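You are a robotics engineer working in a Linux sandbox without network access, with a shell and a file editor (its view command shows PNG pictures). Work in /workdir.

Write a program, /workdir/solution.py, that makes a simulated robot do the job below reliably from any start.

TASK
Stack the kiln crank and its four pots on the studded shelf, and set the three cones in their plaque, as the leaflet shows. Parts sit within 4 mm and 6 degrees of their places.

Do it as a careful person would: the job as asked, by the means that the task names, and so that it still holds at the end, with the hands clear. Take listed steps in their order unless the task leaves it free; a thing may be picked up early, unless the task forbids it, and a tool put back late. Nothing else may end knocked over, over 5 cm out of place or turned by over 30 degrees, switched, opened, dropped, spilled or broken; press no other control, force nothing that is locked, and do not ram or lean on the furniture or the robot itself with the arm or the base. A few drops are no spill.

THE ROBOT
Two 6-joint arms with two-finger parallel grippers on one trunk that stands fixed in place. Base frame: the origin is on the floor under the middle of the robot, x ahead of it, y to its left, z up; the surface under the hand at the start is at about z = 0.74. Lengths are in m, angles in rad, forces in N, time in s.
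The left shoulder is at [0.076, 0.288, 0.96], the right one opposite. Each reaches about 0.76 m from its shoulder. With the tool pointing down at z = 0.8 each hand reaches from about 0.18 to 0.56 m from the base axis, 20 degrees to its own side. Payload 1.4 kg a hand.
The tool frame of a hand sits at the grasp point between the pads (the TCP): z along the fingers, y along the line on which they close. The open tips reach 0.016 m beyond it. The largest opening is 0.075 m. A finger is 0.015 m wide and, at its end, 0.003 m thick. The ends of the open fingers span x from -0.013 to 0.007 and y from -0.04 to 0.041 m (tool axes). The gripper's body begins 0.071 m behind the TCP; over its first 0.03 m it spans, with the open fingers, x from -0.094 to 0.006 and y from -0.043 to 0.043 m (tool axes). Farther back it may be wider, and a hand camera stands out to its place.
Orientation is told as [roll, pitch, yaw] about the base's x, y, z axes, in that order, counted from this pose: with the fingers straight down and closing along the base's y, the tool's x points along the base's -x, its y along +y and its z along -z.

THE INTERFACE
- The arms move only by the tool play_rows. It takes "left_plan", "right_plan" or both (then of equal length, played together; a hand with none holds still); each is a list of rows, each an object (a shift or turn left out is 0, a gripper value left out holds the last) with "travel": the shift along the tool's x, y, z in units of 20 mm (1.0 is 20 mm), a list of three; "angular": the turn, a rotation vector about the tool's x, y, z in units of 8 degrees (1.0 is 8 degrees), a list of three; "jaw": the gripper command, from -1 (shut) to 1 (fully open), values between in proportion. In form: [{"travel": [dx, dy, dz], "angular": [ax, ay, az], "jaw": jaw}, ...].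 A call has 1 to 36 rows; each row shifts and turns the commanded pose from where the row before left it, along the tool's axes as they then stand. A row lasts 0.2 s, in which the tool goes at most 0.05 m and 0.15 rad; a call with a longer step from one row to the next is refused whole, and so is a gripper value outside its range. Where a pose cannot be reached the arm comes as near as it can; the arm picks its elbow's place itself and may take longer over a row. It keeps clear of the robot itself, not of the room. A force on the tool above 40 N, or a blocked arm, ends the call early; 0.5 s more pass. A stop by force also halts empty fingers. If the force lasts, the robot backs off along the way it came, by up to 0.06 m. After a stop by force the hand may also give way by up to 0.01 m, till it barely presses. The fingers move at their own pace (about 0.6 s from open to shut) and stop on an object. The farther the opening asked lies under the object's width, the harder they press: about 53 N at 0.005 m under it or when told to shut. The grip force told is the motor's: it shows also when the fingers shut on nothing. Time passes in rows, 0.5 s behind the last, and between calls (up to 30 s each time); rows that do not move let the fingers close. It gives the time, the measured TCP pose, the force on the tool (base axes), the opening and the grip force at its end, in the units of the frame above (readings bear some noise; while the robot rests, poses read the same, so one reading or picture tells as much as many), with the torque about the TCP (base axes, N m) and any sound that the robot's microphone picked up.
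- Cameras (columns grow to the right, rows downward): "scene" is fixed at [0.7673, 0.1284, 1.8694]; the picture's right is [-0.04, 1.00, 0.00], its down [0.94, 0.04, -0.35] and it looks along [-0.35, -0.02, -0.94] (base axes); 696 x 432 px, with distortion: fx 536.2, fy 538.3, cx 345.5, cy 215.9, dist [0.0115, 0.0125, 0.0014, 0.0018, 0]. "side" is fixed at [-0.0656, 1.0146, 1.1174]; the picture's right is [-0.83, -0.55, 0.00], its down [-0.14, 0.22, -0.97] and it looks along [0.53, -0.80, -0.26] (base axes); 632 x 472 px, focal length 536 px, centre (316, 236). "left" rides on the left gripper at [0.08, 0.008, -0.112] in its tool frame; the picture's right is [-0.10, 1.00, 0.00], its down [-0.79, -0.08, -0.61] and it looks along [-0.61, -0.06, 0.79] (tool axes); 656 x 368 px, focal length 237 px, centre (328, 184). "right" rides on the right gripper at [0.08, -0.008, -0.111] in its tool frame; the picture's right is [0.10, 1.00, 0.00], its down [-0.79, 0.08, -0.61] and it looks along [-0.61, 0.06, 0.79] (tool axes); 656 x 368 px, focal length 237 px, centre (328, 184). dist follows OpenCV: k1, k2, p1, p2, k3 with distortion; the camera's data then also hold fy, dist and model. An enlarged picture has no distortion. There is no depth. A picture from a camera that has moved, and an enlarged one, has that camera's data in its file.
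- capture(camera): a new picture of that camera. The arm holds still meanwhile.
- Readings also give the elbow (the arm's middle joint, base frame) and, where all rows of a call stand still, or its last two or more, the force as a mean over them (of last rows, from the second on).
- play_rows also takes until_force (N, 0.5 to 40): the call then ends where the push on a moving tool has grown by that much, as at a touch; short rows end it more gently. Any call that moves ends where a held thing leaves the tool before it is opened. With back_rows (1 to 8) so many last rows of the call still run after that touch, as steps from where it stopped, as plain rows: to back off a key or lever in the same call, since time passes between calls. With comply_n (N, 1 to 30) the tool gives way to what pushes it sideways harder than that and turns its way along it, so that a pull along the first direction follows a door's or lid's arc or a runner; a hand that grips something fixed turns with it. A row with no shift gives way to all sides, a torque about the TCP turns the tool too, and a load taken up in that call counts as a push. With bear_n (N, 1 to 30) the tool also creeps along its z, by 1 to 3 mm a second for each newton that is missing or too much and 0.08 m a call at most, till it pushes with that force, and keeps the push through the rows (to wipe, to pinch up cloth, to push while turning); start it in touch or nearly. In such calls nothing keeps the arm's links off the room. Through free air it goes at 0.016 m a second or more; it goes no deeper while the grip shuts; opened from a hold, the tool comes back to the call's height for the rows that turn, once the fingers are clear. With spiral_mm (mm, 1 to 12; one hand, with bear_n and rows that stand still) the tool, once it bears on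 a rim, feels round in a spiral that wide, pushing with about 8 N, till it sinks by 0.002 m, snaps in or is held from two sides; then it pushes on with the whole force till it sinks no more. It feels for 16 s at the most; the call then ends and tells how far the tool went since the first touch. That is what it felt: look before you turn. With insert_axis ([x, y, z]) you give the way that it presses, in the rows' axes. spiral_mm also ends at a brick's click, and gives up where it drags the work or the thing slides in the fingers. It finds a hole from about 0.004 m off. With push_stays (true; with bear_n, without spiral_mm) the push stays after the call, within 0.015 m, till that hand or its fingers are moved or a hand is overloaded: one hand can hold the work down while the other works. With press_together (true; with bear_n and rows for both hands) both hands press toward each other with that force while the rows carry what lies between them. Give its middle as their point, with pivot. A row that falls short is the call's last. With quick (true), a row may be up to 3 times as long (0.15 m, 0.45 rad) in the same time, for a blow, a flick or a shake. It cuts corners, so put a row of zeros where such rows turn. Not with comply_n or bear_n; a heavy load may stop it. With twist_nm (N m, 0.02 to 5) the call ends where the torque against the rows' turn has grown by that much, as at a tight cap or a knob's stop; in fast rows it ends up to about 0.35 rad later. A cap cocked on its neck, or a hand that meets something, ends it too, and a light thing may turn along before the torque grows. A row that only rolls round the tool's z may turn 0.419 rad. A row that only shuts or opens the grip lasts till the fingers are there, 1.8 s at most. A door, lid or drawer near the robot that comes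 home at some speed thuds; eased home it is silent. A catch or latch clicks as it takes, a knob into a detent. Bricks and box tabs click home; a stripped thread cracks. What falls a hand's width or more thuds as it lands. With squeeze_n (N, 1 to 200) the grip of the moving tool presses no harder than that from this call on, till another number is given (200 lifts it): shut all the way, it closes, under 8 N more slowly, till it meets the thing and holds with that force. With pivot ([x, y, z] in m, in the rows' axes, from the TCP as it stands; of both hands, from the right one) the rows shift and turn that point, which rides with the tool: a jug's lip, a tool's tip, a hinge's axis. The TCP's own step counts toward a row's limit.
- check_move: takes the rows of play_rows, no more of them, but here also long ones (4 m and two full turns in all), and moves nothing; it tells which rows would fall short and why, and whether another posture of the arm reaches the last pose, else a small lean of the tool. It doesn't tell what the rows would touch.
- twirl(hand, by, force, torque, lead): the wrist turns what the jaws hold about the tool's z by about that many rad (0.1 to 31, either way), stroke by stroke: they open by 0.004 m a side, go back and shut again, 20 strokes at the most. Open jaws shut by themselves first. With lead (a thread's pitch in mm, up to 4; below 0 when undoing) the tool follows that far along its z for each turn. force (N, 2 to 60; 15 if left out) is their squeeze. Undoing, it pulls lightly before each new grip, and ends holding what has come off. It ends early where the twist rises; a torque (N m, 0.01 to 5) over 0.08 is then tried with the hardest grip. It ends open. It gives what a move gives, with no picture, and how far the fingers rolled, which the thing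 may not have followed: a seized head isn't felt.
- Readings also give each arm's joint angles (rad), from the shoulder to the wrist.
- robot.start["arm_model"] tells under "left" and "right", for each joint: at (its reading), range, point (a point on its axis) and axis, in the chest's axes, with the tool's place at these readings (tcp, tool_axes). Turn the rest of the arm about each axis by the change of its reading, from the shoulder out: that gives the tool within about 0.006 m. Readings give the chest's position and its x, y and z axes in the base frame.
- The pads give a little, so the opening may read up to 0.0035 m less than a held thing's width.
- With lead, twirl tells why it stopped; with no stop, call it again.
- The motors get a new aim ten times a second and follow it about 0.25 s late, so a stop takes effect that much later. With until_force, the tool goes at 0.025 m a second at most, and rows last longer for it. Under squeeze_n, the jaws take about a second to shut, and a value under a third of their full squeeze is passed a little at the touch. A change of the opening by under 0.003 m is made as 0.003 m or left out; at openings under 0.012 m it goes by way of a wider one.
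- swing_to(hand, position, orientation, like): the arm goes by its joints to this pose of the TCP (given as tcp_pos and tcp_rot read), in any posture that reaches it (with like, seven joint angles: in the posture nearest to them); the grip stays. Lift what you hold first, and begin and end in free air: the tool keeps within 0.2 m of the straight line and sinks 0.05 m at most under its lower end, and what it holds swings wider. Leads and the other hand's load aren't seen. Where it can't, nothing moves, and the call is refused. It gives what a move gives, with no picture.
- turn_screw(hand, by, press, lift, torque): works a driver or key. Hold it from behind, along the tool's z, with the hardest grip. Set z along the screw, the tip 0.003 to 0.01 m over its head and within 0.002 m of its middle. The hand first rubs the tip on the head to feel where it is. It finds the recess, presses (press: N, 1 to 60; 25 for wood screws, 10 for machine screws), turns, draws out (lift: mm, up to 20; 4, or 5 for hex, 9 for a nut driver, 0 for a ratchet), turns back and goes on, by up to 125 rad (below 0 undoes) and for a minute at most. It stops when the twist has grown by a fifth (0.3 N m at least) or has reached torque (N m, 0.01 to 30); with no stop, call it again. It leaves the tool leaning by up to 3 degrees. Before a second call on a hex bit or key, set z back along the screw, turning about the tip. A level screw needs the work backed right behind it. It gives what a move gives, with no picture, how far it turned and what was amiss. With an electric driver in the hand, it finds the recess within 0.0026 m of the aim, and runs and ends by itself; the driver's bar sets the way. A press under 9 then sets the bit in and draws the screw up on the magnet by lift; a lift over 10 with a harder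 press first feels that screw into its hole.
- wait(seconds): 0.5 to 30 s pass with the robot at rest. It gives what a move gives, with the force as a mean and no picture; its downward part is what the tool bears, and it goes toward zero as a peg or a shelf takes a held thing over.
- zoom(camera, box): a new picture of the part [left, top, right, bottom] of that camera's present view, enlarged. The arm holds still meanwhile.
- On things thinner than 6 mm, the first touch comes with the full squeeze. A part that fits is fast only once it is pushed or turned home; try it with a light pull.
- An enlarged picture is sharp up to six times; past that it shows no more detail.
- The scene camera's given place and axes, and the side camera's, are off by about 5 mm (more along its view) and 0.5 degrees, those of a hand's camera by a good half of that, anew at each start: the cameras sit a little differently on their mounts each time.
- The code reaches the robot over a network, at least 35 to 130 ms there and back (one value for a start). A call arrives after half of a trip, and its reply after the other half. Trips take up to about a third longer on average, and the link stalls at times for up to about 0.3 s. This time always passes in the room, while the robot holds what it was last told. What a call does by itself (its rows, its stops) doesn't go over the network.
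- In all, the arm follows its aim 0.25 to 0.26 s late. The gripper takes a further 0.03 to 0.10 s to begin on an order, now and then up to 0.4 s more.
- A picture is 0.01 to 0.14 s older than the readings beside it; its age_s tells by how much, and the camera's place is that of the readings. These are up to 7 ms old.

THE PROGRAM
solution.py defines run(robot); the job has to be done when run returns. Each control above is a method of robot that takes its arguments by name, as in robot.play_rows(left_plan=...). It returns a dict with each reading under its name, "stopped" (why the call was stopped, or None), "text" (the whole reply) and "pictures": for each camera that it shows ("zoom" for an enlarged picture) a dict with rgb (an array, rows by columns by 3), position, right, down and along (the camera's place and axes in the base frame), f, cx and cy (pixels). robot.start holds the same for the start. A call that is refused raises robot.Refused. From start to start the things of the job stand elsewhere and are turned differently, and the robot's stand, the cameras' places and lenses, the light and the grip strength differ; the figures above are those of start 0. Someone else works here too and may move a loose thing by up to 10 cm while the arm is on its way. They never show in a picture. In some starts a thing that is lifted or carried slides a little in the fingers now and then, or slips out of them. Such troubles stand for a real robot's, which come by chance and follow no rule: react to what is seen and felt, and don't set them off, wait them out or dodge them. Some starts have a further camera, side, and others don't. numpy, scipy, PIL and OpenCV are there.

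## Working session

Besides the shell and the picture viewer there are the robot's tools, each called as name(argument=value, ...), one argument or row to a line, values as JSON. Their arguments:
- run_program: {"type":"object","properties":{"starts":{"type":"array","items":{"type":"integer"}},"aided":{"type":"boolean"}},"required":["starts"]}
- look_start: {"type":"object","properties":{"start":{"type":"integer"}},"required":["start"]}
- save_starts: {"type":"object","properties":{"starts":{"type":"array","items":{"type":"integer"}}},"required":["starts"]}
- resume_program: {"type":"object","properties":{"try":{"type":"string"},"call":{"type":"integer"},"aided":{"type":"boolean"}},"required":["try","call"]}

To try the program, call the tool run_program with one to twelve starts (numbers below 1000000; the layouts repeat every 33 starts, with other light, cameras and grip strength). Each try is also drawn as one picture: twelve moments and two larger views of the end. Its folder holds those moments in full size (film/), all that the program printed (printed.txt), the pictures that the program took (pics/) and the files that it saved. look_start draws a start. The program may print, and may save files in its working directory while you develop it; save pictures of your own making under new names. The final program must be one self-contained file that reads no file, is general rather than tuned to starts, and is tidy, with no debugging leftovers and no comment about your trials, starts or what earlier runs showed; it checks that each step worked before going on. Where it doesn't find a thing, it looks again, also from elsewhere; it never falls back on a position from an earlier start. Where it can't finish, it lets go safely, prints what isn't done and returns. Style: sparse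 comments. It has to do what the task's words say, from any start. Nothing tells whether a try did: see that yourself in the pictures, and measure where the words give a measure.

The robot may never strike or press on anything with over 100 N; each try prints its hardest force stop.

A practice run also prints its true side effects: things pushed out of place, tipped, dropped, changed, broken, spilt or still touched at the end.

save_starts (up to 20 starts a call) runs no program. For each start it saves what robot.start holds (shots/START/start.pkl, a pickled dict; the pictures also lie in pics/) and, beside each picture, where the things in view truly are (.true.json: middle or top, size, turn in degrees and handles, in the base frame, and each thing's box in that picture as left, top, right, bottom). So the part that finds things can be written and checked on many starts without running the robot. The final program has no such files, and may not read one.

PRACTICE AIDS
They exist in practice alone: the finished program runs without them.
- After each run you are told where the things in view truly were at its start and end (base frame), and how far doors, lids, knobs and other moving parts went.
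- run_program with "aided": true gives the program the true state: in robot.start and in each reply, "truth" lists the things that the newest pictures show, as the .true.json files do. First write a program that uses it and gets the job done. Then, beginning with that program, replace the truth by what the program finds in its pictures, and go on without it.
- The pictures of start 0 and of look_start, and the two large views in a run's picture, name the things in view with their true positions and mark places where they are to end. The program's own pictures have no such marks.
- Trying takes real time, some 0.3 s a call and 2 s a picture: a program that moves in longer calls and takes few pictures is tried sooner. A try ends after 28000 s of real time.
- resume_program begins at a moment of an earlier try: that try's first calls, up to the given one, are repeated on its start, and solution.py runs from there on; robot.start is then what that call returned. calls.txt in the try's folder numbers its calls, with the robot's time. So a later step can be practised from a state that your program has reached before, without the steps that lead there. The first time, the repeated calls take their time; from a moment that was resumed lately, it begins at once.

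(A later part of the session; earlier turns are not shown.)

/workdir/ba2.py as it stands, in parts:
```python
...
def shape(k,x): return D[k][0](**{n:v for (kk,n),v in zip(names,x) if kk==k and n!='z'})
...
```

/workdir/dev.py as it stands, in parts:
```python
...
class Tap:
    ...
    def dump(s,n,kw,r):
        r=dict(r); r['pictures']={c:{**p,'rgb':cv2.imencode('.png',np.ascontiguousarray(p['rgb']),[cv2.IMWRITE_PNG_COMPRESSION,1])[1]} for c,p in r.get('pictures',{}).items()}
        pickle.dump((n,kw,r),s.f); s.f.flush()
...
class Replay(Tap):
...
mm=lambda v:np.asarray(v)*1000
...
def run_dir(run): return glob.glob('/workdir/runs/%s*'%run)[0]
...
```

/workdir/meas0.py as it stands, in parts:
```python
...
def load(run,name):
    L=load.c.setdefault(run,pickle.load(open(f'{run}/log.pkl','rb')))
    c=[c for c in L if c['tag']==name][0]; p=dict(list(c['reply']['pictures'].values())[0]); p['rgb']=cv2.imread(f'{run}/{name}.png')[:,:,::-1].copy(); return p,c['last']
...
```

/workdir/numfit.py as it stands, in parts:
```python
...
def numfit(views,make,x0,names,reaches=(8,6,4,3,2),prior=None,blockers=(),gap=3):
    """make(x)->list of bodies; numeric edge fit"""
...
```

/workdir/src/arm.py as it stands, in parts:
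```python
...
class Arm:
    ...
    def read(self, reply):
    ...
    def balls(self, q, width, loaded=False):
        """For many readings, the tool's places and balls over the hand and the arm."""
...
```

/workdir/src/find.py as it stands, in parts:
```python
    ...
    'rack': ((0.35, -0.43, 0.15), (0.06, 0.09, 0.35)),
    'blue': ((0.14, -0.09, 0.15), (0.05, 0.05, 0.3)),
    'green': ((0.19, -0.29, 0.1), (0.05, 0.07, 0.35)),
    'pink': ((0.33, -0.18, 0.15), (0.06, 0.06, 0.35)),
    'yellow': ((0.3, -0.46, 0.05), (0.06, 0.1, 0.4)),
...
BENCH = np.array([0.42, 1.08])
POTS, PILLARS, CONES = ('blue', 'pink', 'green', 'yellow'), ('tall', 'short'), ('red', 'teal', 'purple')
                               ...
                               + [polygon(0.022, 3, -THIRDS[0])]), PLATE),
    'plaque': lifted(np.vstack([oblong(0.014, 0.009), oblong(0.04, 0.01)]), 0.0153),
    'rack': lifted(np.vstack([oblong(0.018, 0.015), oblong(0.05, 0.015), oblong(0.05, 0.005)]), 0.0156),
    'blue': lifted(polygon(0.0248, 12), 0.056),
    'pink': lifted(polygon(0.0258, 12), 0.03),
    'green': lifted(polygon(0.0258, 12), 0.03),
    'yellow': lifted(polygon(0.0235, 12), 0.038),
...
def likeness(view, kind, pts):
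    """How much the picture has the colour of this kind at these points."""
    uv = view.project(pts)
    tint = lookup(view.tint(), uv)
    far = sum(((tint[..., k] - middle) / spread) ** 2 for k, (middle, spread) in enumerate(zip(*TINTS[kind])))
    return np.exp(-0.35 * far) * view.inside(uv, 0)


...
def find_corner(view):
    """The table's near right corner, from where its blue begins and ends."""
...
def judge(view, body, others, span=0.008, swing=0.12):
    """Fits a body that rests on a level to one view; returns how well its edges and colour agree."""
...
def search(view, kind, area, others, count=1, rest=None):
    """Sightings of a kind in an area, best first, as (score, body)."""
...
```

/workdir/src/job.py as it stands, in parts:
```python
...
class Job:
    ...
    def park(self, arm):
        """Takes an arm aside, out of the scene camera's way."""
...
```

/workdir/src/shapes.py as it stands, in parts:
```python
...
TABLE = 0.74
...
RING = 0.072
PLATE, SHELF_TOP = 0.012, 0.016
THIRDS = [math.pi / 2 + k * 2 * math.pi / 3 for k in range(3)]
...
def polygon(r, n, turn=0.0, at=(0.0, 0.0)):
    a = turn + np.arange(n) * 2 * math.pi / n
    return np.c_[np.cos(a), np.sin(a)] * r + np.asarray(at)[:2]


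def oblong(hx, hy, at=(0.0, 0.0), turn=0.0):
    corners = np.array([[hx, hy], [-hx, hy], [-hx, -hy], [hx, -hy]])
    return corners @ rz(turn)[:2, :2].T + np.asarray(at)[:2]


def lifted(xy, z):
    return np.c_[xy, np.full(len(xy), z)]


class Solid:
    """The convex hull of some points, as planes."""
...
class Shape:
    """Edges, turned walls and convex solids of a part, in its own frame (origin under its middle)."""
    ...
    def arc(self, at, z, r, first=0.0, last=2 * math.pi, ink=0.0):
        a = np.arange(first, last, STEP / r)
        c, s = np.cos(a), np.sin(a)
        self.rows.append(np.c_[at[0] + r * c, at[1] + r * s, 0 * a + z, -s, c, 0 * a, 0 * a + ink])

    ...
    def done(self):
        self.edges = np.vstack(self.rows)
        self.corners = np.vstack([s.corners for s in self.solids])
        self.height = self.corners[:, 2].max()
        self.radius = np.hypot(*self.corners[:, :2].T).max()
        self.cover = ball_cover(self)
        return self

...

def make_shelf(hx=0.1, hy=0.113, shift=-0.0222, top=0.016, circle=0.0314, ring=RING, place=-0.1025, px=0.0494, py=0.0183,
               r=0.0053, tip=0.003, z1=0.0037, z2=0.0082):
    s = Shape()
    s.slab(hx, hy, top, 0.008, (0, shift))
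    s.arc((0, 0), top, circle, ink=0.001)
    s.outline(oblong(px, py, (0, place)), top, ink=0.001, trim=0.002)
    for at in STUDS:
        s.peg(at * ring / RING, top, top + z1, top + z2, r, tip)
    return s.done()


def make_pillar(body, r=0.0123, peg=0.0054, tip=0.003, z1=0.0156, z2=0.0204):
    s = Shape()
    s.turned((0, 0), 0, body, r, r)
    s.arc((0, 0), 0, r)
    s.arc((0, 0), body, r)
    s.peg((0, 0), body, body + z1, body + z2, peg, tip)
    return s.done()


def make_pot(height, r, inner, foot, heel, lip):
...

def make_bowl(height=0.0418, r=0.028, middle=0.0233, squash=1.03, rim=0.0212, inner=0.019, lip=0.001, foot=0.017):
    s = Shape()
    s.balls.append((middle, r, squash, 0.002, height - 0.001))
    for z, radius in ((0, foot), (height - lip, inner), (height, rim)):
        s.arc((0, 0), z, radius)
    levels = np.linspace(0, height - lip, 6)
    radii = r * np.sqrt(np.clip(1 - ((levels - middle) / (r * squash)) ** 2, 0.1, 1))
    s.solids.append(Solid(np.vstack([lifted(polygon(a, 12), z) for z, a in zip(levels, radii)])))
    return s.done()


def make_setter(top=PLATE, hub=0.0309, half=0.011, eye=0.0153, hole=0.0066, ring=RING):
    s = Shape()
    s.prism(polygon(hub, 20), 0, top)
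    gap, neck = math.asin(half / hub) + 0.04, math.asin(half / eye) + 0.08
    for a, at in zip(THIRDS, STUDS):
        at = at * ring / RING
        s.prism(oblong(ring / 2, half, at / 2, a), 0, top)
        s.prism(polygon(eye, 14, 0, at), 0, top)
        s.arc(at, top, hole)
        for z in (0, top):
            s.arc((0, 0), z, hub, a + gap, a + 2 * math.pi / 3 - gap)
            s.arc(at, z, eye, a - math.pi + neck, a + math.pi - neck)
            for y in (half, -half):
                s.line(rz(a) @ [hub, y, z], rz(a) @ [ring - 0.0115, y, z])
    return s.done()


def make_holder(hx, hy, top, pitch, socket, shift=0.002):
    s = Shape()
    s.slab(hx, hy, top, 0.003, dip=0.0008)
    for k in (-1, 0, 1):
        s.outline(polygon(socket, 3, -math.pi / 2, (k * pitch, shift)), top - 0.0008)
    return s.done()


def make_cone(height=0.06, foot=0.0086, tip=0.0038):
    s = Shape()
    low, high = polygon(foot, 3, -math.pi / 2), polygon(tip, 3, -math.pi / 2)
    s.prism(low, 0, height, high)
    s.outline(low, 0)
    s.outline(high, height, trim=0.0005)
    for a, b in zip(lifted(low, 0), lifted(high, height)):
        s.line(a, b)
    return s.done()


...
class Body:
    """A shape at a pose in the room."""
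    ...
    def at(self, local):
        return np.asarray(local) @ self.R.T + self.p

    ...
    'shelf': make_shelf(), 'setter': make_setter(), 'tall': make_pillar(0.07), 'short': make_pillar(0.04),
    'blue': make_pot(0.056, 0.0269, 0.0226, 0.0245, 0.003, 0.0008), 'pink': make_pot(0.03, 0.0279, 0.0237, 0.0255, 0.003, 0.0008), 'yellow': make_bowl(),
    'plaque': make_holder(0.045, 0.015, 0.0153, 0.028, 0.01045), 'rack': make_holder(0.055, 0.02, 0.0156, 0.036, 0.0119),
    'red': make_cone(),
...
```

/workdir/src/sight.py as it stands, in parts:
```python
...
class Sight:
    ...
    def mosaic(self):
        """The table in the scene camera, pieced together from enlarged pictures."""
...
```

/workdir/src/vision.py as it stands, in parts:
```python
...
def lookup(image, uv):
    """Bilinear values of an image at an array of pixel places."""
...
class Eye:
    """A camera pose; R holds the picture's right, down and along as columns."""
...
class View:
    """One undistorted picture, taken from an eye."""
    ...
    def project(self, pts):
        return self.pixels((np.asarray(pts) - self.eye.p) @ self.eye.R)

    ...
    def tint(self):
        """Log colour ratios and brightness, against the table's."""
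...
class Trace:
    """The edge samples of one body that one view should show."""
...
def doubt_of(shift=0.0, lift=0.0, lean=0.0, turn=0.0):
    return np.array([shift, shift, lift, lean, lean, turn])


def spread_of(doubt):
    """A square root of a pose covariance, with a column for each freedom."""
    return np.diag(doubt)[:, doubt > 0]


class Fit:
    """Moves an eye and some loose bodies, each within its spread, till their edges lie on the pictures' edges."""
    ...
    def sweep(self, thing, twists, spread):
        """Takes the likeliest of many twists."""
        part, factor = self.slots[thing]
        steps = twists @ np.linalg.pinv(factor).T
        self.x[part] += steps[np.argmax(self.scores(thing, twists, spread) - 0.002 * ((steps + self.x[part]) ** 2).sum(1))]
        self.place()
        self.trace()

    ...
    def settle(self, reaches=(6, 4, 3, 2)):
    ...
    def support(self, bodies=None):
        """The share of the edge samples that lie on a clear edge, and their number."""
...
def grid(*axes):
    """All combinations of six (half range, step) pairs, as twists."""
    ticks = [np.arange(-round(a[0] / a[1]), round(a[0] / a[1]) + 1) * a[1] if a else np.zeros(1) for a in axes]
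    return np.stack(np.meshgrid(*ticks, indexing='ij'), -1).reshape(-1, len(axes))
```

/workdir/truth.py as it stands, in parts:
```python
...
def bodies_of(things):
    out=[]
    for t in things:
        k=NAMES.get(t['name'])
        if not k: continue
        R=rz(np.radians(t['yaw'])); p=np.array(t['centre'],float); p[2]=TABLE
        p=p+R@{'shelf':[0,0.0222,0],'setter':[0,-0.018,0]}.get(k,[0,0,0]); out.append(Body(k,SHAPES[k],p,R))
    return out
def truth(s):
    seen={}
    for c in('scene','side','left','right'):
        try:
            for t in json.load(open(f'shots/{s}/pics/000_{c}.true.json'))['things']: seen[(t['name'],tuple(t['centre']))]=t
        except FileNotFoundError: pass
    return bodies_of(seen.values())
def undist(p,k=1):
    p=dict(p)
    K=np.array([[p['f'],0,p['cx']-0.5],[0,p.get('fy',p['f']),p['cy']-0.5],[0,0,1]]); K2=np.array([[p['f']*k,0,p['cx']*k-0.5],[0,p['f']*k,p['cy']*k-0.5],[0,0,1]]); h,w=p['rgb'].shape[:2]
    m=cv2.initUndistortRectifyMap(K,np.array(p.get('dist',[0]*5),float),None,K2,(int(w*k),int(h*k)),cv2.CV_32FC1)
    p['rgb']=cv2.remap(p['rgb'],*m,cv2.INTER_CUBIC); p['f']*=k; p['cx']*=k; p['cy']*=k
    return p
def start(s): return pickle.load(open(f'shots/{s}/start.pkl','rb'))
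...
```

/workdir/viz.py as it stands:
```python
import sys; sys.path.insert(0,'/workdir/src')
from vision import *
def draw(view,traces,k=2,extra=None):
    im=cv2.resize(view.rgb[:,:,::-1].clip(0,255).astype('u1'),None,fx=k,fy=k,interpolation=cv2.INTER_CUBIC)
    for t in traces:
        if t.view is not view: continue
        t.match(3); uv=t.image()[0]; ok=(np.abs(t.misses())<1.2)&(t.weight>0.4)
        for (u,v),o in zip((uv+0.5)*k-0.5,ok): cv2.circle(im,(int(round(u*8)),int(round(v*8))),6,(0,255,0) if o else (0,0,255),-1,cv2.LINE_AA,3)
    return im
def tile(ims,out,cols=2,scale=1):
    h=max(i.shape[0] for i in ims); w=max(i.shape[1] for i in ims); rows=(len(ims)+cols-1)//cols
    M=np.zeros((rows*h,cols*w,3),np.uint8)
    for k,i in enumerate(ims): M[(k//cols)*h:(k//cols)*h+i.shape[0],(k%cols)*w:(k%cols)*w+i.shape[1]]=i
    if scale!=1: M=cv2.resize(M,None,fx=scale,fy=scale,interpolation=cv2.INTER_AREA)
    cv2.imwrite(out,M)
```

```bash
cd /workdir && cp -r src bak/src_b && python - <<'E'
import re
s=open('src/shapes.py').read()
s=s.replace("def make_shelf(hx=0.1, hy=0.113, shift=-0.0222, top=0.016, circle=0.0314, ring=RING, place=-0.1025, px=0.0494, py=0.0183,\n               r=0.0053, tip=0.003, z1=0.0037, z2=0.0082):",
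"def make_shelf(hx=0.0999, hy=0.113, shift=-0.0228, top=0.016, circle=0.0314, ring=RING, place=-0.1025, px=0.0496, py=0.0183,\n               r=0.0055, tip=0.003, z1=0.0037, z2=0.008):")
s=s.replace("def make_pillar(body, r=0.0123, peg=0.0054, tip=0.003, z1=0.0156, z2=0.0204):","def make_pillar(body, r=0.0124, peg=0.0055, tip=0.003, z1=0.016, z2=PEG):")
s=s.replace("PLATE, SHELF_TOP = 0.012, 0.016","PLATE, SHELF_TOP, PEG = 0.012, 0.016, 0.0201")
s=s.replace("def make_bowl(height=0.0418, r=0.028, middle=0.0233, squash=1.03, rim=0.0212, inner=0.019, lip=0.001, foot=0.017):","def make_bowl(height=0.0419, r=0.0279, middle=0.0234, squash=1.05, rim=0.021, inner=0.018, lip=0.001, foot=0.0163):")
s=s.replace("hub=0.0309, half=0.011, eye=0.0153, hole=0.0066","hub=0.0309, half=0.0111, eye=0.0154, hole=0.0067")
s=s.replace("'blue': make_pot(0.056, 0.0269, 0.0226, 0.0245, 0.003, 0.0008), 'pink': make_pot(0.03, 0.0279, 0.0237, 0.0255, 0.003, 0.0008), 'yellow': make_bowl(),",
"'blue': make_pot(0.0562, 0.0269, 0.0227, 0.025, 0.0034, 0.0003), 'pink': make_pot(0.0302, 0.028, 0.0238, 0.0254, 0.0028, 0.0001),\n    'yellow': make_bowl(),")
s=s.replace("make_holder(0.045, 0.015, 0.0153, 0.028, 0.01045), 'rack': make_holder(0.055, 0.02, 0.0156, 0.036, 0.0119)","make_holder(0.045, 0.015, 0.0159, 0.028, 0.0102), 'rack': make_holder(0.055, 0.02, 0.0158, 0.036, 0.011)")
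s=s.replace("def make_cone(height=0.06, foot=0.0086, tip=0.0038):","def make_cone(height=0.0604, foot=0.00866, tip=0.00375):")
open('src/shapes.py','w').write(s)
for f in('plan','job'):
    s=open(f'src/{f}.py').read().replace('0.0204','PEG'); open(f'src/{f}.py','w').write(s)
E
cat > col3.py <<'E'
from truth import *
from find import *
E=pickle.load(open('tmp/eyes.pkl','rb'))
from collections import defaultdict
D=defaultdict(list); ims=[]
for s in range(33):
    p=undist(start(s)['pictures']['scene'],2); v=View(p,Eye(*E[s]))
    row=[]
    for b in sorted(truth(s),key=lambda b:b.kind):
        if b.kind in POTS:
            h=b.shape.height; r=b.shape.radius
            sets={'rim':lifted(polygon(r-0.002,12),h),'in':lifted(polygon(0.014,12),h),'mid':lifted(polygon(0.006,4),h)}
            for k,P in sets.items():
                uv=v.project(b.at(P)); D[b.kind,k].append(np.r_[np.median(lookup(v.tint(),uv),0)*100,np.median(lookup(v.rgb,uv).max(1))])
            u=v.project(b.at([0,0,h/2])).astype(int); c=cv2.getRectSubPix(v.rgb.clip(0,255).astype('u1'),(60,60),(float(u[0]),float(u[1])))
            row.append(c[:,:,::-1])
    row+= [np.zeros((60,60,3),'u1')]*(3-len(row))
    ims.append(np.hstack(row))
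tile(ims,'tmp/a.png',5,1.6)
np.set_printoptions(precision=0,suppress=True,linewidth=200)
for k,v in D.items(): v=np.array(v); print(k,len(v),'med',np.median(v,0),'p10',np.percentile(v,10,0),'p90',np.percentile(v,90,0))
E
python col3.py
```

```text
('blue', 'rim') 33 med [ 13.  -8.  12. 194.] p10 [ 12. -14. -29. 108.] p90 [ 16.  -7.  23. 237.]
('blue', 'in') 33 med [ 15. -13. -63.  83.] p10 [ -2. -25. -97.  59.] p90 [ 29.   0. -24. 128.]
('blue', 'mid') 33 med [ 21. -17. -62.  82.] p10 [  -5.  -28. -104.   55.] p90 [ 32.   1. -11. 150.]
('green', 'rim') 33 med [ 19. -27.  10. 176.] p10 [ 16. -29. -21. 120.] p90 [ 21. -22.  31. 221.]
('green', 'in') 33 med [ 30. -32. -19. 120.] p10 [ 23. -36. -51.  82.] p90 [ 34. -21.  -2. 171.]
('green', 'mid') 33 med [ 33. -31. -18. 125.] p10 [ 23. -35. -47.  89.] p90 [ 36. -21.   1. 183.]
('pink', 'rim') 33 med [ 33. -18.  19. 208.] p10 [ 24. -21. -53.  73.] p90 [ 37. -16.  34. 246.]
('pink', 'in') 33 med [ 37. -28.  -9. 147.] p10 [ 23. -31. -52.  78.] p90 [ 40. -20.   5. 192.]
('pink', 'mid') 33 med [ 37. -29.  -2. 154.] p10 [ 21. -30. -42.  87.] p90 [ 39. -20.   9. 201.]
```

View /workdir/tmp/a.png

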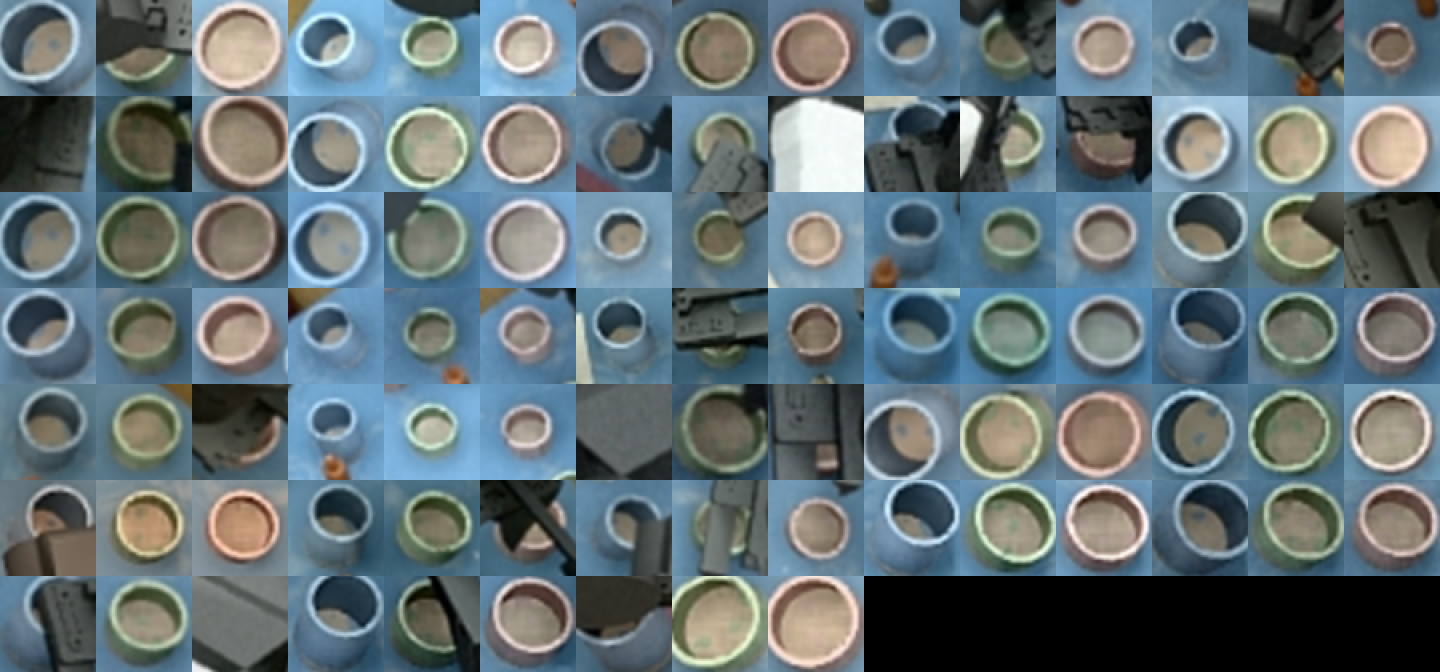

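```bash
cd /workdir && cat > col3.py <<'E'
from truth import *
from find import *
E=pickle.load(open('tmp/eyes.pkl','rb'))
from collections import defaultdict
D=defaultdict(list); ims=[]
for s in range(33):
    p=undist(start(s)['pictures']['scene'],2); v=View(p,Eye(*E[s]))
    for b in sorted(truth(s),key=lambda b:b.kind):
        if b.kind in POTS:
            h=b.shape.height; r=b.shape.radius
            if judge(v,b,[],0.005)<0.6: continue
            sets={d:lifted(polygon(r-0.002,12),h-d) for d in (0,0.006,0.012,0.018)}
            for k,P in sets.items():
                uv=v.project(b.at(P)); t=lookup(v.tint(),uv)*100; D[b.kind,k]+=list(t)
np.set_printoptions(precision=0,suppress=True,linewidth=200)
for k,v in D.items(): v=np.array(v); print(k,len(v)//12,'med',np.median(v,0),'p10',np.percentile(v,10,0),'p90',np.percentile(v,90,0))
from numfit import *
for run in('012_start0','012_start1','012_start2'):
    dev.OUT=open('/dev/null','w'); dev.ROBOT=R=Replay(run_dir(run)+'/log.pkl'); job=Job(R)
    for a in job.arms[::-1]: job.park(a)
    s=job.sight; v=s.mosaic(); B=bodies_of(R.start['truth'])
    F=Fit([v],B,{},spread_of(doubt_of(0.008,0.012,0.012,0.012))); F.sweep(v.eye,grid(0,0,(0.02,0.02),(0.03,0.0025),(0.03,0.0025),(0.03,0.015)),3); F.settle((6,4,4,3,2))
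    pickle.dump((v.rgb.astype('u1'),v.f,v.centre+0.5,v.eye.p,v.eye.R,[(b.kind,b.p,b.R) for b in B]),open('tmp/mosaic_%s.pkl'%run,'wb'))
    for b in B:
        if b.kind in POTS:
            h=b.shape.height; r=b.shape.radius
            print(run,b.kind,[np.median(lookup(v.tint(),v.project(b.at(lifted(polygon(r-0.002,12),h-d)))),0)*100 for d in (0,0.006,0.012,0.018)])
E
python col3.py
```

```text
('blue', 0) 22 med [14. -8. 18.] p10 [ 11. -11.   3.] p90 [18. -6. 27.]
('blue', 0.006) 22 med [12. -7.  3.] p10 [  7.  -9. -33.] p90 [16. -4. 20.]
('blue', 0.012) 22 med [  9.  -5. -15.] p10 [  0.  -8. -68.] p90 [14. -1. 15.]
('blue', 0.018) 22 med [  8.  -4. -25.] p10 [ -3.  -8. -82.] p90 [14.  0. 12.]
('pink', 0) 25 med [ 34. -18.  22.] p10 [ 30. -21.   2.] p90 [ 39. -15.  35.]
('pink', 0.006) 25 med [ 37. -19.  10.] p10 [ 32. -21. -19.] p90 [ 43. -17.  27.]
('pink', 0.012) 25 med [ 38. -19. -11.] p10 [ 32. -25. -55.] p90 [ 50. -16.  20.]
('pink', 0.018) 25 med [ 37. -19. -26.] p10 [ 31. -28. -70.] p90 [ 51. -14.  16.]
('green', 0) 23 med [ 19. -27.  19.] p10 [ 16. -32. -13.] p90 [ 22. -23.  32.]
('green', 0.006) 23 med [ 17. -31.   0.] p10 [ 14. -38. -36.] p90 [ 20. -25.  21.]
('green', 0.012) 23 med [ 15. -34. -24.] p10 [ 10. -51. -67.] p90 [ 20. -25.  13.]
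('green', 0.018) 23 med [ 15. -32. -36.] p10 [  9. -57. -77.] p90 [ 21. -24.   6.]
012_start0 blue [array([12. , -7.7, 16.1], dtype=float32), array([10.7, -7.3, -1.2], dtype=float32), array([  7.4,  -3.2, -27.9], dtype=float32), array([  7.1,  -2.6, -28.1], dtype=float32)]
012_start0 pink [array([ 33.4, -18.7,  17.1], dtype=float32), array([ 33.9, -19.2,  14.1], dtype=float32), array([ 33.9, -19.5,  -5.8], dtype=float32), array([ 34. , -19.2, -26.6], dtype=float32)]
012_start0 green [array([ 17.1, -28.5,  24.4], dtype=float32), array([ 16.6, -29.7,   3. ], dtype=float32), array([ 15.7, -30.2, -19.3], dtype=float32), array([ 14. , -31. , -29.5], dtype=float32)]
012_start1 blue [array([ 16.3, -17.4,  18. ], dtype=float32), array([11.6, -9.2, -9.4], dtype=float32), array([  8.8,  -3.6, -20.2], dtype=float32), array([  6.3,  -2.4, -28.4], dtype=float32)]
012_start1 pink [array([ 32.4, -18.5,  19.1], dtype=float32), array([ 35.1, -18.5,   1.6], dtype=float32), array([ 37.1, -18.2, -26.1], dtype=float32), array([ 37.1, -17.6, -39. ], dtype=float32)]
012_start1 green [array([ 28.8, -20.2,  18.8], dtype=float32), array([ 22.2, -26.4,  -6.6], dtype=float32), array([ 16.7, -28.9, -14.5], dtype=float32), array([ 13.9, -29. , -28.6], dtype=float32)]
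012_start2 blue [array([12. , -7.3, 26. ], dtype=float32), array([11.3, -6.3, 15.2], dtype=float32), array([  8.6,  -3.2, -12.7], dtype=float32), array([  7.7,  -2.9, -17.1], dtype=float32)]
012_start2 pink [array([ 38.6, -21. ,  30.1], dtype=float32), array([ 39.1, -20.5,  23.8], dtype=float32), array([ 39.5, -20. , -16.1], dtype=float32), array([ 39.2, -19.5, -21.2], dtype=float32)]
012_start2 green [array([ 18. , -32.2,  31.9], dtype=float32), array([ 17.4, -33. ,  23. ], dtype=float32), array([ 16.7, -35.1,  -3.5], dtype=float32), array([ 17.5, -35. , -22. ], dtype=float32)]
```

```bash
cd /workdir && python - <<'E'
s=open('src/find.py').read()
s=s.replace("""    'blue': ((0.14, -0.09, 0.15), (0.05, 0.05, 0.3)),
    'green': ((0.19, -0.29, 0.1), (0.05, 0.07, 0.35)),
    'pink': ((0.33, -0.18, 0.15), (0.06, 0.06, 0.35)),""","""    'blue': ((0.135, -0.09, 0.1), (0.045, 0.06, 0.3)),
    'green': ((0.16, -0.32, -0.12), (0.045, 0.08, 0.45)),
    'pink': ((0.37, -0.19, -0.08), (0.07, 0.05, 0.45)),""")
s=s.replace("""    'blue': lifted(polygon(0.0248, 12), 0.056),
    'pink': lifted(polygon(0.0258, 12), 0.03),
    'green': lifted(polygon(0.0258, 12), 0.03),""","""    'blue': np.vstack([lifted(polygon(0.0248, 7, 100 * z), z) for z in (0.056, 0.052)]),
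    **dict.fromkeys(('pink', 'green'), np.vstack([lifted(polygon(0.0258, 7, 75 * z), z) for z in (0.024, 0.018)])),""")
s=s.replace("0.0153),\n    'rack'","0.0159),\n    'rack'").replace("oblong(0.05, 0.005)]), 0.0156)","oblong(0.05, 0.005)]), 0.0158)")
open('src/find.py','w').write(s)
E
cat > mos.py <<'E'
from dev import *
def mosaic(run):
    rgb,f,c,p,R,B=pickle.load(open('tmp/mosaic_%s.pkl'%run,'rb'))
    return View({'rgb':rgb,'f':f,'cx':c[0],'cy':c[1]},Eye(p,R)),[Body(k,SHAPES[k],p,R) for k,p,R in B]
if __name__=='__main__':
  for run in('012_start0','012_start1','012_start2'):
    v,B=mosaic(run); c=find_corner(v); area=np.c_[c,c+BENCH]
    for k in POTS:
        print(run,k,[(round(float(s),2),mm(b.p[:2]).round()) for s,b in search(v,k,area,[])][:4],[mm(b.p[:2]) for b in B if b.kind==k])
E
python mos.py
```

```text
012_start0 blue [(0.9, array([ 566., -202.])), (0.22, array([330., 239.])), (0.15, array([649., -23.])), (0.12, array([508.,  16.]))] [array([ 566., -202.])]
012_start0 pink [(0.93, array([534., -54.]))] [array([534., -54.])]
012_start0 green [(0.93, array([ 358., -235.])), (0.32, array([ 377., -321.]))] [array([ 358., -235.])]
012_start0 yellow [(0.73, array([ 374., -324.])), (0.23, array([318., -10.])), (0.19, array([527., 517.])), (0.16, array([381., 340.]))] []
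012_start1 blue [(0.87, array([ 521., -374.])), (0.18, array([274., 205.])), (0.08, array([389., 533.]))] [array([ 521., -374.])]
012_start1 pink [(0.94, array([ 543., -260.])), (0.27, array([405.,  70.])), (0.25, array([511.,  83.])), (0.15, array([454.,  89.]))] [array([ 543., -260.])]
012_start1 green [(0.93, array([ 319., -339.]))] [array([ 319., -339.])]
012_start1 yellow [(0.59, array([ 281., -235.])), (0.2, array([313., 479.])), (0.14, array([322., 300.])), (0.12, array([536., 314.]))] []
012_start2 blue [(0.9, array([ 667., -402.])), (0.17, array([363., 151.]))] [array([ 667., -402.])]
012_start2 pink [(0.93, array([ 546., -422.]))] [array([ 546., -422.])]
012_start2 green [(0.96, array([ 465., -323.]))] [array([ 465., -323.])]
012_start2 yellow [(0.57, array([ 590., -331.])), (0.17, array([389.,  95.])), (0.17, array([ 450., -177.]))] []
```

```bash
cd /workdir && cat > y1.py <<'E'
from mos import *
from viz import *
ims=[]
for run in('012_start0','012_start1','012_start2'):
    v,B=mosaic(run); c=find_corner(v); area=np.c_[c,c+BENCH]
    s,b=search(v,'yellow',area,[])[0]
    t=Trace(v,b,[],2); u=v.project(b.at([0,0,0.02])).astype(int)*6
    for tr in([],[t]): ims.append(draw(v,tr,6)[max(u[1]-240,0):u[1]+240,max(u[0]-240,0):u[0]+240])
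    F=Fit([v],[b],{},spread_of(doubt_of()),gap=2); print(F.support(),likeness(v,'yellow',b.at(PROBES['yellow'])).round(2))
    for z in (0.038,0.034,0.03,0.026): print(z,np.percentile(lookup(v.tint(),v.project(b.at(lifted(polygon(np.sqrt(0.0279**2-((z-0.0234)/1.05)**2)-0.002,12),z)))),[15,50,85],0).ravel()*100)
tile(ims[::2]+ims[1::2],'tmp/a.png',3,0.9)
E
python y1.py
```

```text
(np.float32(0.73816276), 223) [0.8 0.7 0.7 0.6 0.7 0.6 0.1 0.  0.  0.1 0.8 0.9]
0.038 [ 24.8 -40.2  21.2  27.3 -37.2  22.6  28.2 -33.2  24.5]
0.034 [ 25.  -42.   18.3  26.5 -40.1  22.5  28.1 -33.3  24.1]
0.03 [ 25.9 -43.5  13.5  26.4 -41.5  21.1  27.9 -36.6  22.6]
0.026 [ 26.  -48.3  -6.6  26.8 -42.9  17.6  29.2 -37.5  20.8]
(np.float32(0.70862556), 219) [0.6 0.3 0.2 0.2 0.3 0.5 0.1 0.  0.1 0.1 0.5 0.8]
0.038 [ 30.2 -31.2  18.7  32.1 -26.7  20.   32.3 -23.9  20.2]
0.034 [ 30.  -37.1  17.6  31.  -30.4  18.6  32.2 -25.3  20.1]
0.03 [ 29.4 -43.5  10.6  31.3 -33.4  18.   32.2 -26.6  19.9]
0.026 [ 29.3 -45.8  -6.4  30.7 -38.4  15.8  32.8 -32.7  19.6]
(np.float32(0.5776706), 246) [0.9 0.8 0.8 0.8 0.8 0.8 0.9 0.9 0.9 0.7 0.5 0.9]
0.038 [ 29.5 -45.2  26.7  29.8 -44.3  34.6  30.7 -43.3  40.7]
0.034 [ 28.3 -46.5  19.   29.4 -45.5  27.3  30.  -42.5  34.8]
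0.03 [ 28.2 -46.6  15.6  28.5 -45.1  22.1  29.6 -41.6  27.8]
0.026 [ 27.5 -45.4  13.4  28.4 -44.8  20.   30.6 -43.1  24.7]
```

View /workdir/tmp/a.png

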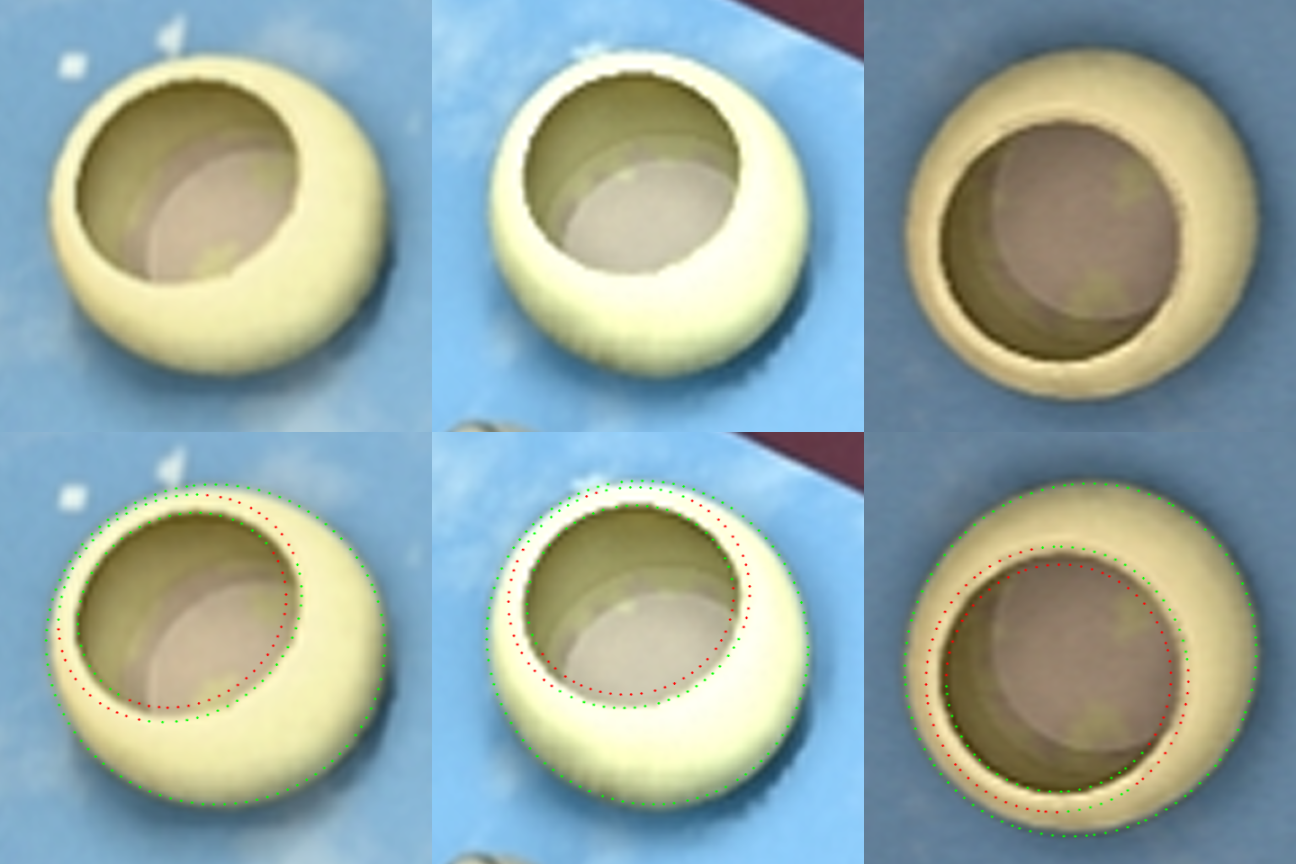

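```bash
cd /workdir && cat numfit.py ba2.py keep.py over.py
```

```text
import dev
from dev import *
from viz import *
from scipy.spatial import cKDTree
def numfit(views,make,x0,names,reaches=(8,6,4,3,2),prior=None,blockers=(),gap=3):
    """make(x)->list of bodies; numeric edge fit"""
    x=np.array(x0,float); prior=np.full(len(x),0.003) if prior is None else np.array(prior)
    for reach in reaches:
        B=make(x); P=[make(x+d) for d in np.diag(prior*0.02)]; H=np.diag(1/prior**2); g=-(x-x0)/prior**2*0.2; T=[]
        for v in views:
            for i,b in enumerate(B):
                t=Trace(v,b,B+list(blockers),gap)
                if not len(t.pts): continue
                T.append(t); t.match(reach); r=t.misses(); sl,_=t.slopes(b.p); w=t.weight/(1+(r/(0.4*reach))**2)**2; W=b.at(t.pts); J=[]
                for Bp,d in zip(P,prior*0.02):
                    c=Bp[i]; rows=c.shape.contours(c.local(v.eye.p)); pts=c.at(rows[:,:3]); pts[:,2]=np.maximum(pts[:,2],TABLE+PAINT); k=cKDTree(pts).query(W)[1]; tan=rows[k,3:6]@c.R.T
                    dp=pts[k]-W; dp-=tan*((dp*tan).sum(1)/(tan**2).sum(1))[:,None]; dp[np.linalg.norm(dp,axis=1)>0.0003]=0; J.append((dp*sl[:,:3]).sum(1)/d)
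                J=np.array(J).T; H+=J.T@(w[:,None]*J); g+=J.T@(w*r)
        x=x+np.linalg.solve(H,g)
    print({n:(round(a*1000,2),round(s*1000,2)) for n,a,s in zip(names,x.tolist(),np.sqrt(np.diag(np.linalg.inv(H))).tolist())})
    B=make(x); return x,[draw(v,[Trace(v,b,B,gap) for b in B],1) for v in views]
def looks(run,a,b):
    import io,contextlib
    dev.KEEP={}
    with contextlib.redirect_stdout(io.StringIO()): dev.replay(run,a,b)
    K=dev.KEEP; dev.KEEP=None
    for n in K:
        for v,e in K[n][0]: v.eye=e
    return {n:([v for v,e in k[0]],)+k[1:] for n,k in K.items()}
def kept(run):
    K=pickle.load(open('/workdir/tmp/keep_%s.pkl'%run,'rb'))
    def get(n):
        V,B,tool,held,w=K[n]; e=Eye(*V[0][3:])
        return [View({'rgb':r,'f':f,'cx':c[0],'cy':c[1]},e) for r,f,c,_,_ in V],[Body(k,SHAPES[k],p,R) for k,p,R in B],Body('gripper',make_gripper(w),*tool),held
    return get
from numfit import *
import shapes as SH
D={'blue':(make_pot,dict(height=.056,r=.0269,inner=.0226,foot=.0245,heel=.003,lip=.0008)),
 'pink':(make_pot,dict(height=.03,r=.0279,inner=.0237,foot=.0255,heel=.003,lip=.0008)),
 'green':(make_pot,dict(height=.03,r=.0279,inner=.0237,foot=.0255,heel=.003,lip=.0008)),
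 'yellow':(make_bowl,dict(height=0.042, r=0.028, middle=0.0233, squash=1.03, rim=0.0205, inner=0.018, lip=0.001, foot=0.017)),
 'plaque':(make_holder,dict(hx=.045,hy=.015,top=.0155,pitch=.028,socket=.0105,shift=.002)),
 'rack':(make_holder,dict(hx=.055,hy=.02,top=.0155,pitch=.036,socket=.0119,shift=.002)),
 'red':(make_cone,dict(height=.06,foot=.009,tip=.004)),
 'setter':(make_setter,dict(hub=0.0309, half=0.011, eye=0.0153, hole=0.0066)),
 'tall':(lambda **k:make_pillar(0.07,**k),dict(r=0.0123, peg=0.0054, tip=0.003, z1=0.0156, z2=0.0204)),
 'short':(lambda **k:make_pillar(0.04,**k),dict(r=0.0123, peg=0.0054, tip=0.003, z1=0.0156, z2=0.0204)),
 'shelf':(make_shelf,dict(hx=0.1, hy=0.113, shift=-0.0222, circle=0.0314, place=-0.1025, px=0.0494, py=0.0183,r=0.0053, tip=0.003, z1=0.0037, z2=0.0082))}
AL={'teal':'red','purple':'red'}
if os.path.exists('tmp/dim2.pkl'):
    for k,v in pickle.load(open('tmp/dim2.pkl','rb')).items(): D[k][1].update(v)
names=[(k,n) for k in D for n in D[k][1]]+[('red','z')]; x=np.array([D[k][1].get(n,0) for k,n in names]); x0=x.copy(); prior=np.array([0.05 if n=='squash' else 0.001 for k,n in names])
L=[]
for run in sys.argv[1].split(','):
    get=kept(run); K=pickle.load(open('tmp/keep_%s.pkl'%run,'rb'))
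    L+=[(run,n,get) for n in sorted(K) if K[n][3] is None]
print(len(L),'looks')
def shape(k,x): return D[k][0](**{n:v for (kk,n),v in zip(names,x) if kk==k and n!='z'})
for it in range(int(sys.argv[2])):
    base={k:shape(k,x) for k in D}; pert=[shape(k,x+np.eye(len(x))[i]*prior*0.05) for i,(k,n) in enumerate(names)]
    H=np.diag(1/prior**2); g=np.zeros(len(x)); sup={}
    for run,n,get in L:
        V,B,gr,h=get(n)
        for b in B:
            b.shape=base[AL.get(b.kind,b.kind)]
            if b.kind in CONES and 0.744<b.p[2]<0.75: b.p[2]=0.745+x[-1]
        B=[b for b in B if np.linalg.norm(b.p-V[0].eye.p)<0.4]
        F=Fit(V,B,{b:spread_of(standing_doubt(b,0.001,0.1 if b.kind in CONES else 0.01)) for b in B},spread_of(doubt_of(0.0008,0.0008,0.002,0.002)),[gr],gap=4).settle((4,4,3,2))
        m=len(F.x); A=np.zeros((m+len(x),)*2); A[:m,:m]=np.eye(m); r0=np.r_[-F.x,np.zeros(len(x))]
        for t in F.traces:
            if F.support([t.body])[0]<0.45: continue
            t.match(3); r=t.misses(); sl,depth=t.slopes(F.eye.p); J=np.zeros((len(r),m+len(x))); part,sp=F.slots[F.eye]; J[:,part]=-sl@sp; part,sp=F.slots[t.body]; J[:,part]=t.slopes(t.body.p)[0]@sp
            b=t.body; W=b.at(t.pts); kind=AL.get(b.kind,b.kind)
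            for i,(k,nm) in enumerate(names):
                if k!=kind: continue
                if nm=='z': J[:,m+i]=sl[:,2]*(0.744<b.p[2]<0.75); continue
                rows=pert[i].contours(b.local(t.view.eye.p)); pts=b.at(rows[:,:3]); pts[:,2]=np.maximum(pts[:,2],TABLE+PAINT); kk=cKDTree(pts).query(W)[1]; tan=rows[kk,3:6]@b.R.T
                dp=pts[kk]-W; dp-=tan*((dp*tan).sum(1)/(tan**2).sum(1))[:,None]; dp[np.linalg.norm(dp,axis=1)>0.0002]=0; J[:,m+i]=(dp*sl[:,:3]).sum(1)/(prior[i]*0.05)
            w=t.weight/(1+(r/1.5)**2)**2/(1+(0.0002*t.view.f/depth)**2); A+=J.T@(w[:,None]*J); r0+=J.T@(w*r)
        for b in B:
            s,c=F.support([b]); e=sup.setdefault(b.kind,[0,0]); e[0]+=s*c; e[1]+=c
        G=A[m:,:m]@np.linalg.inv(A[:m,:m]); H+=A[m:,m:]-G@A[:m,m:]; g+=r0[m:]-G@r0[:m]
    x=x+1.3*np.linalg.solve(H,g); print({k:round(float(a/max(b,1)),2) for k,(a,b) in sup.items()},flush=True)
sd=np.sqrt(np.diag(np.linalg.inv(H)))
for k in D: print(k,' '.join('%s %.2f(%.2f)'%(n,v*1000,s*1000) for (kk,n),v,s in zip(names,x,sd) if kk==k))
pickle.dump({k:{n:v for (kk,n),v in zip(names,x) if kk==k} for k in D},open('tmp/dim2.pkl','wb'))
from numfit import *
run=sys.argv[1]; K={}
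for a,b in zip(sys.argv[2::2],sys.argv[3::2]): K.update(looks(run,int(a),int(b)))
out={}
for n,(V,B,tool,held,w) in K.items():
    out[n]=([(v.rgb.astype('u1'),v.f,v.centre+0.5,v.eye.p,v.eye.R) for v in V],[(b.kind,b.p,b.R) for b in B if b.kind!='gripper'],tool,held,w)
pickle.dump(out,open('tmp/keep_%s.pkl'%run,'wb')); print(sorted(out))
from numfit import *
get=kept(sys.argv[1]); ims=[]
for n in map(int,sys.argv[2:]):
    V,B,g,h=get(n); im=draw(V[-1],[Trace(V[-1],b,B+[g],7) for b in B],1.5)[:,170:820].copy(); cv2.putText(im,str(n),(4,18),0,0.6,(0,255,255),2); ims.append(im)
tile(ims,'tmp/a.png',3)
```

```bash
cd /workdir && python - <<'E'
s=open('src/shapes.py').read()
a=s.index("def make_bowl"); b=s.index("def make_setter")
s=s[:a]+'''def make_bowl(height=0.042, r=0.0279, middle=0.0234, squash=1.05, mouth=0.0195, foot=0.0163):
    s = Shape()
    s.balls.append((middle, r, squash, 0.002, height - 0.001))
    s.arc((0, 0), 0, foot)
    s.arc((0, 0), height, mouth)
    levels = np.linspace(0, height - 0.001, 6)
    radii = r * np.sqrt(np.clip(1 - ((levels - middle) / (r * squash)) ** 2, 0.1, 1))
    s.solids.append(Solid(np.vstack([lifted(polygon(a, 12), z) for z, a in zip(levels, radii)])))
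    return s.done()


'''+s[b:]
open('src/shapes.py','w').write(s)
s=open('ba2.py').read()
s=s.replace("dict(height=0.042, r=0.028, middle=0.0233, squash=1.03, rim=0.0205, inner=0.018, lip=0.001, foot=0.017)","dict(height=0.043, r=0.028, middle=0.0233, squash=1.05, mouth=0.0195, foot=0.0163)")
s=s.replace("D[k][1].update(v)","k!='yellow' and D[k][1].update(v)")
s=s.replace("if K[n][3] is None]","if K[n][3] is None and (len(sys.argv)<4 or any(k==sys.argv[3] and np.linalg.norm(p-K[n][2][0])<0.22 for k,p,R in K[n][1]))]")
s=s.replace("pickle.dump({k:{n","len(sys.argv)<4 and pickle.dump({k:{n")
open('ba2.py','w').write(s)
E
python ba2.py 012_start0 4 yellow | grep -E "looks|yellow" | cut -c1-260
cat > y2.py <<'E'
from mos import *
from numfit import *
ims=[]
for run in('012_start0','012_start1','012_start2'):
    v,B=mosaic(run); c=find_corner(v); area=np.c_[c,c+BENCH]
    s,b=search(v,'yellow',area,[])[0]; print(s)
    numfit([v],lambda x:[Body('yellow',make_bowl(x[2],x[3],mouth=x[4]),(x[0],x[1],TABLE))],[*b.p[:2],0.042,0.028,0.0195],'x y h r mouth'.split(),(3,3,2,2),gap=2)
E
python y2.py
```

```text
14 looks
{'green': 0.76, 'yellow': 0.66, 'blue': 0.78, 'tall': 0.92, 'short': 0.88, 'red': 0.76, 'rack': 0.0, 'pink': 0.89, 'teal': 0.0, 'purple': 0.0, 'shelf': 0.97, 'plaque': 0.84, 'setter': 0.76}
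{'green': 0.77, 'yellow': 0.75, 'blue': 0.8, 'tall': 0.92, 'short': 0.88, 'red': 0.85, 'rack': 0.0, 'pink': 0.89, 'teal': 0.0, 'purple': 0.0, 'shelf': 0.97, 'plaque': 0.85, 'setter': 0.79}
{'green': 0.77, 'yellow': 0.8, 'blue': 0.82, 'tall': 0.92, 'short': 0.89, 'red': 0.87, 'rack': 0.0, 'pink': 0.89, 'teal': 0.0, 'purple': 0.0, 'shelf': 0.97, 'plaque': 0.84, 'setter': 0.83}
{'green': 0.77, 'yellow': 0.81, 'blue': 0.84, 'tall': 0.92, 'short': 0.88, 'red': 0.86, 'rack': 0.0, 'pink': 0.89, 'teal': 0.0, 'purple': 0.0, 'shelf': 0.97, 'plaque': 0.84, 'setter': 0.81}
yellow height 41.64(0.09) r 27.76(0.05) middle 23.13(0.10) squash 1052.53(4.04) mouth 19.24(0.09) foot 16.58(0.23)
0.9321397
{'x': (374.48, 0.13), 'y': (-324.09, 0.14), 'h': (39.62, 0.44), 'r': (27.59, 0.1), 'mouth': (19.17, 0.13)}
0.83025175
{'x': (281.57, 0.14), 'y': (-234.95, 0.15), 'h': (39.69, 0.48), 'r': (27.67, 0.1), 'mouth': (19.07, 0.13)}
0.9569162
{'x': (589.89, 0.1), 'y': (-330.25, 0.13), 'h': (39.61, 0.7), 'r': (27.61, 0.09), 'mouth': (19.25, 0.11)}
```

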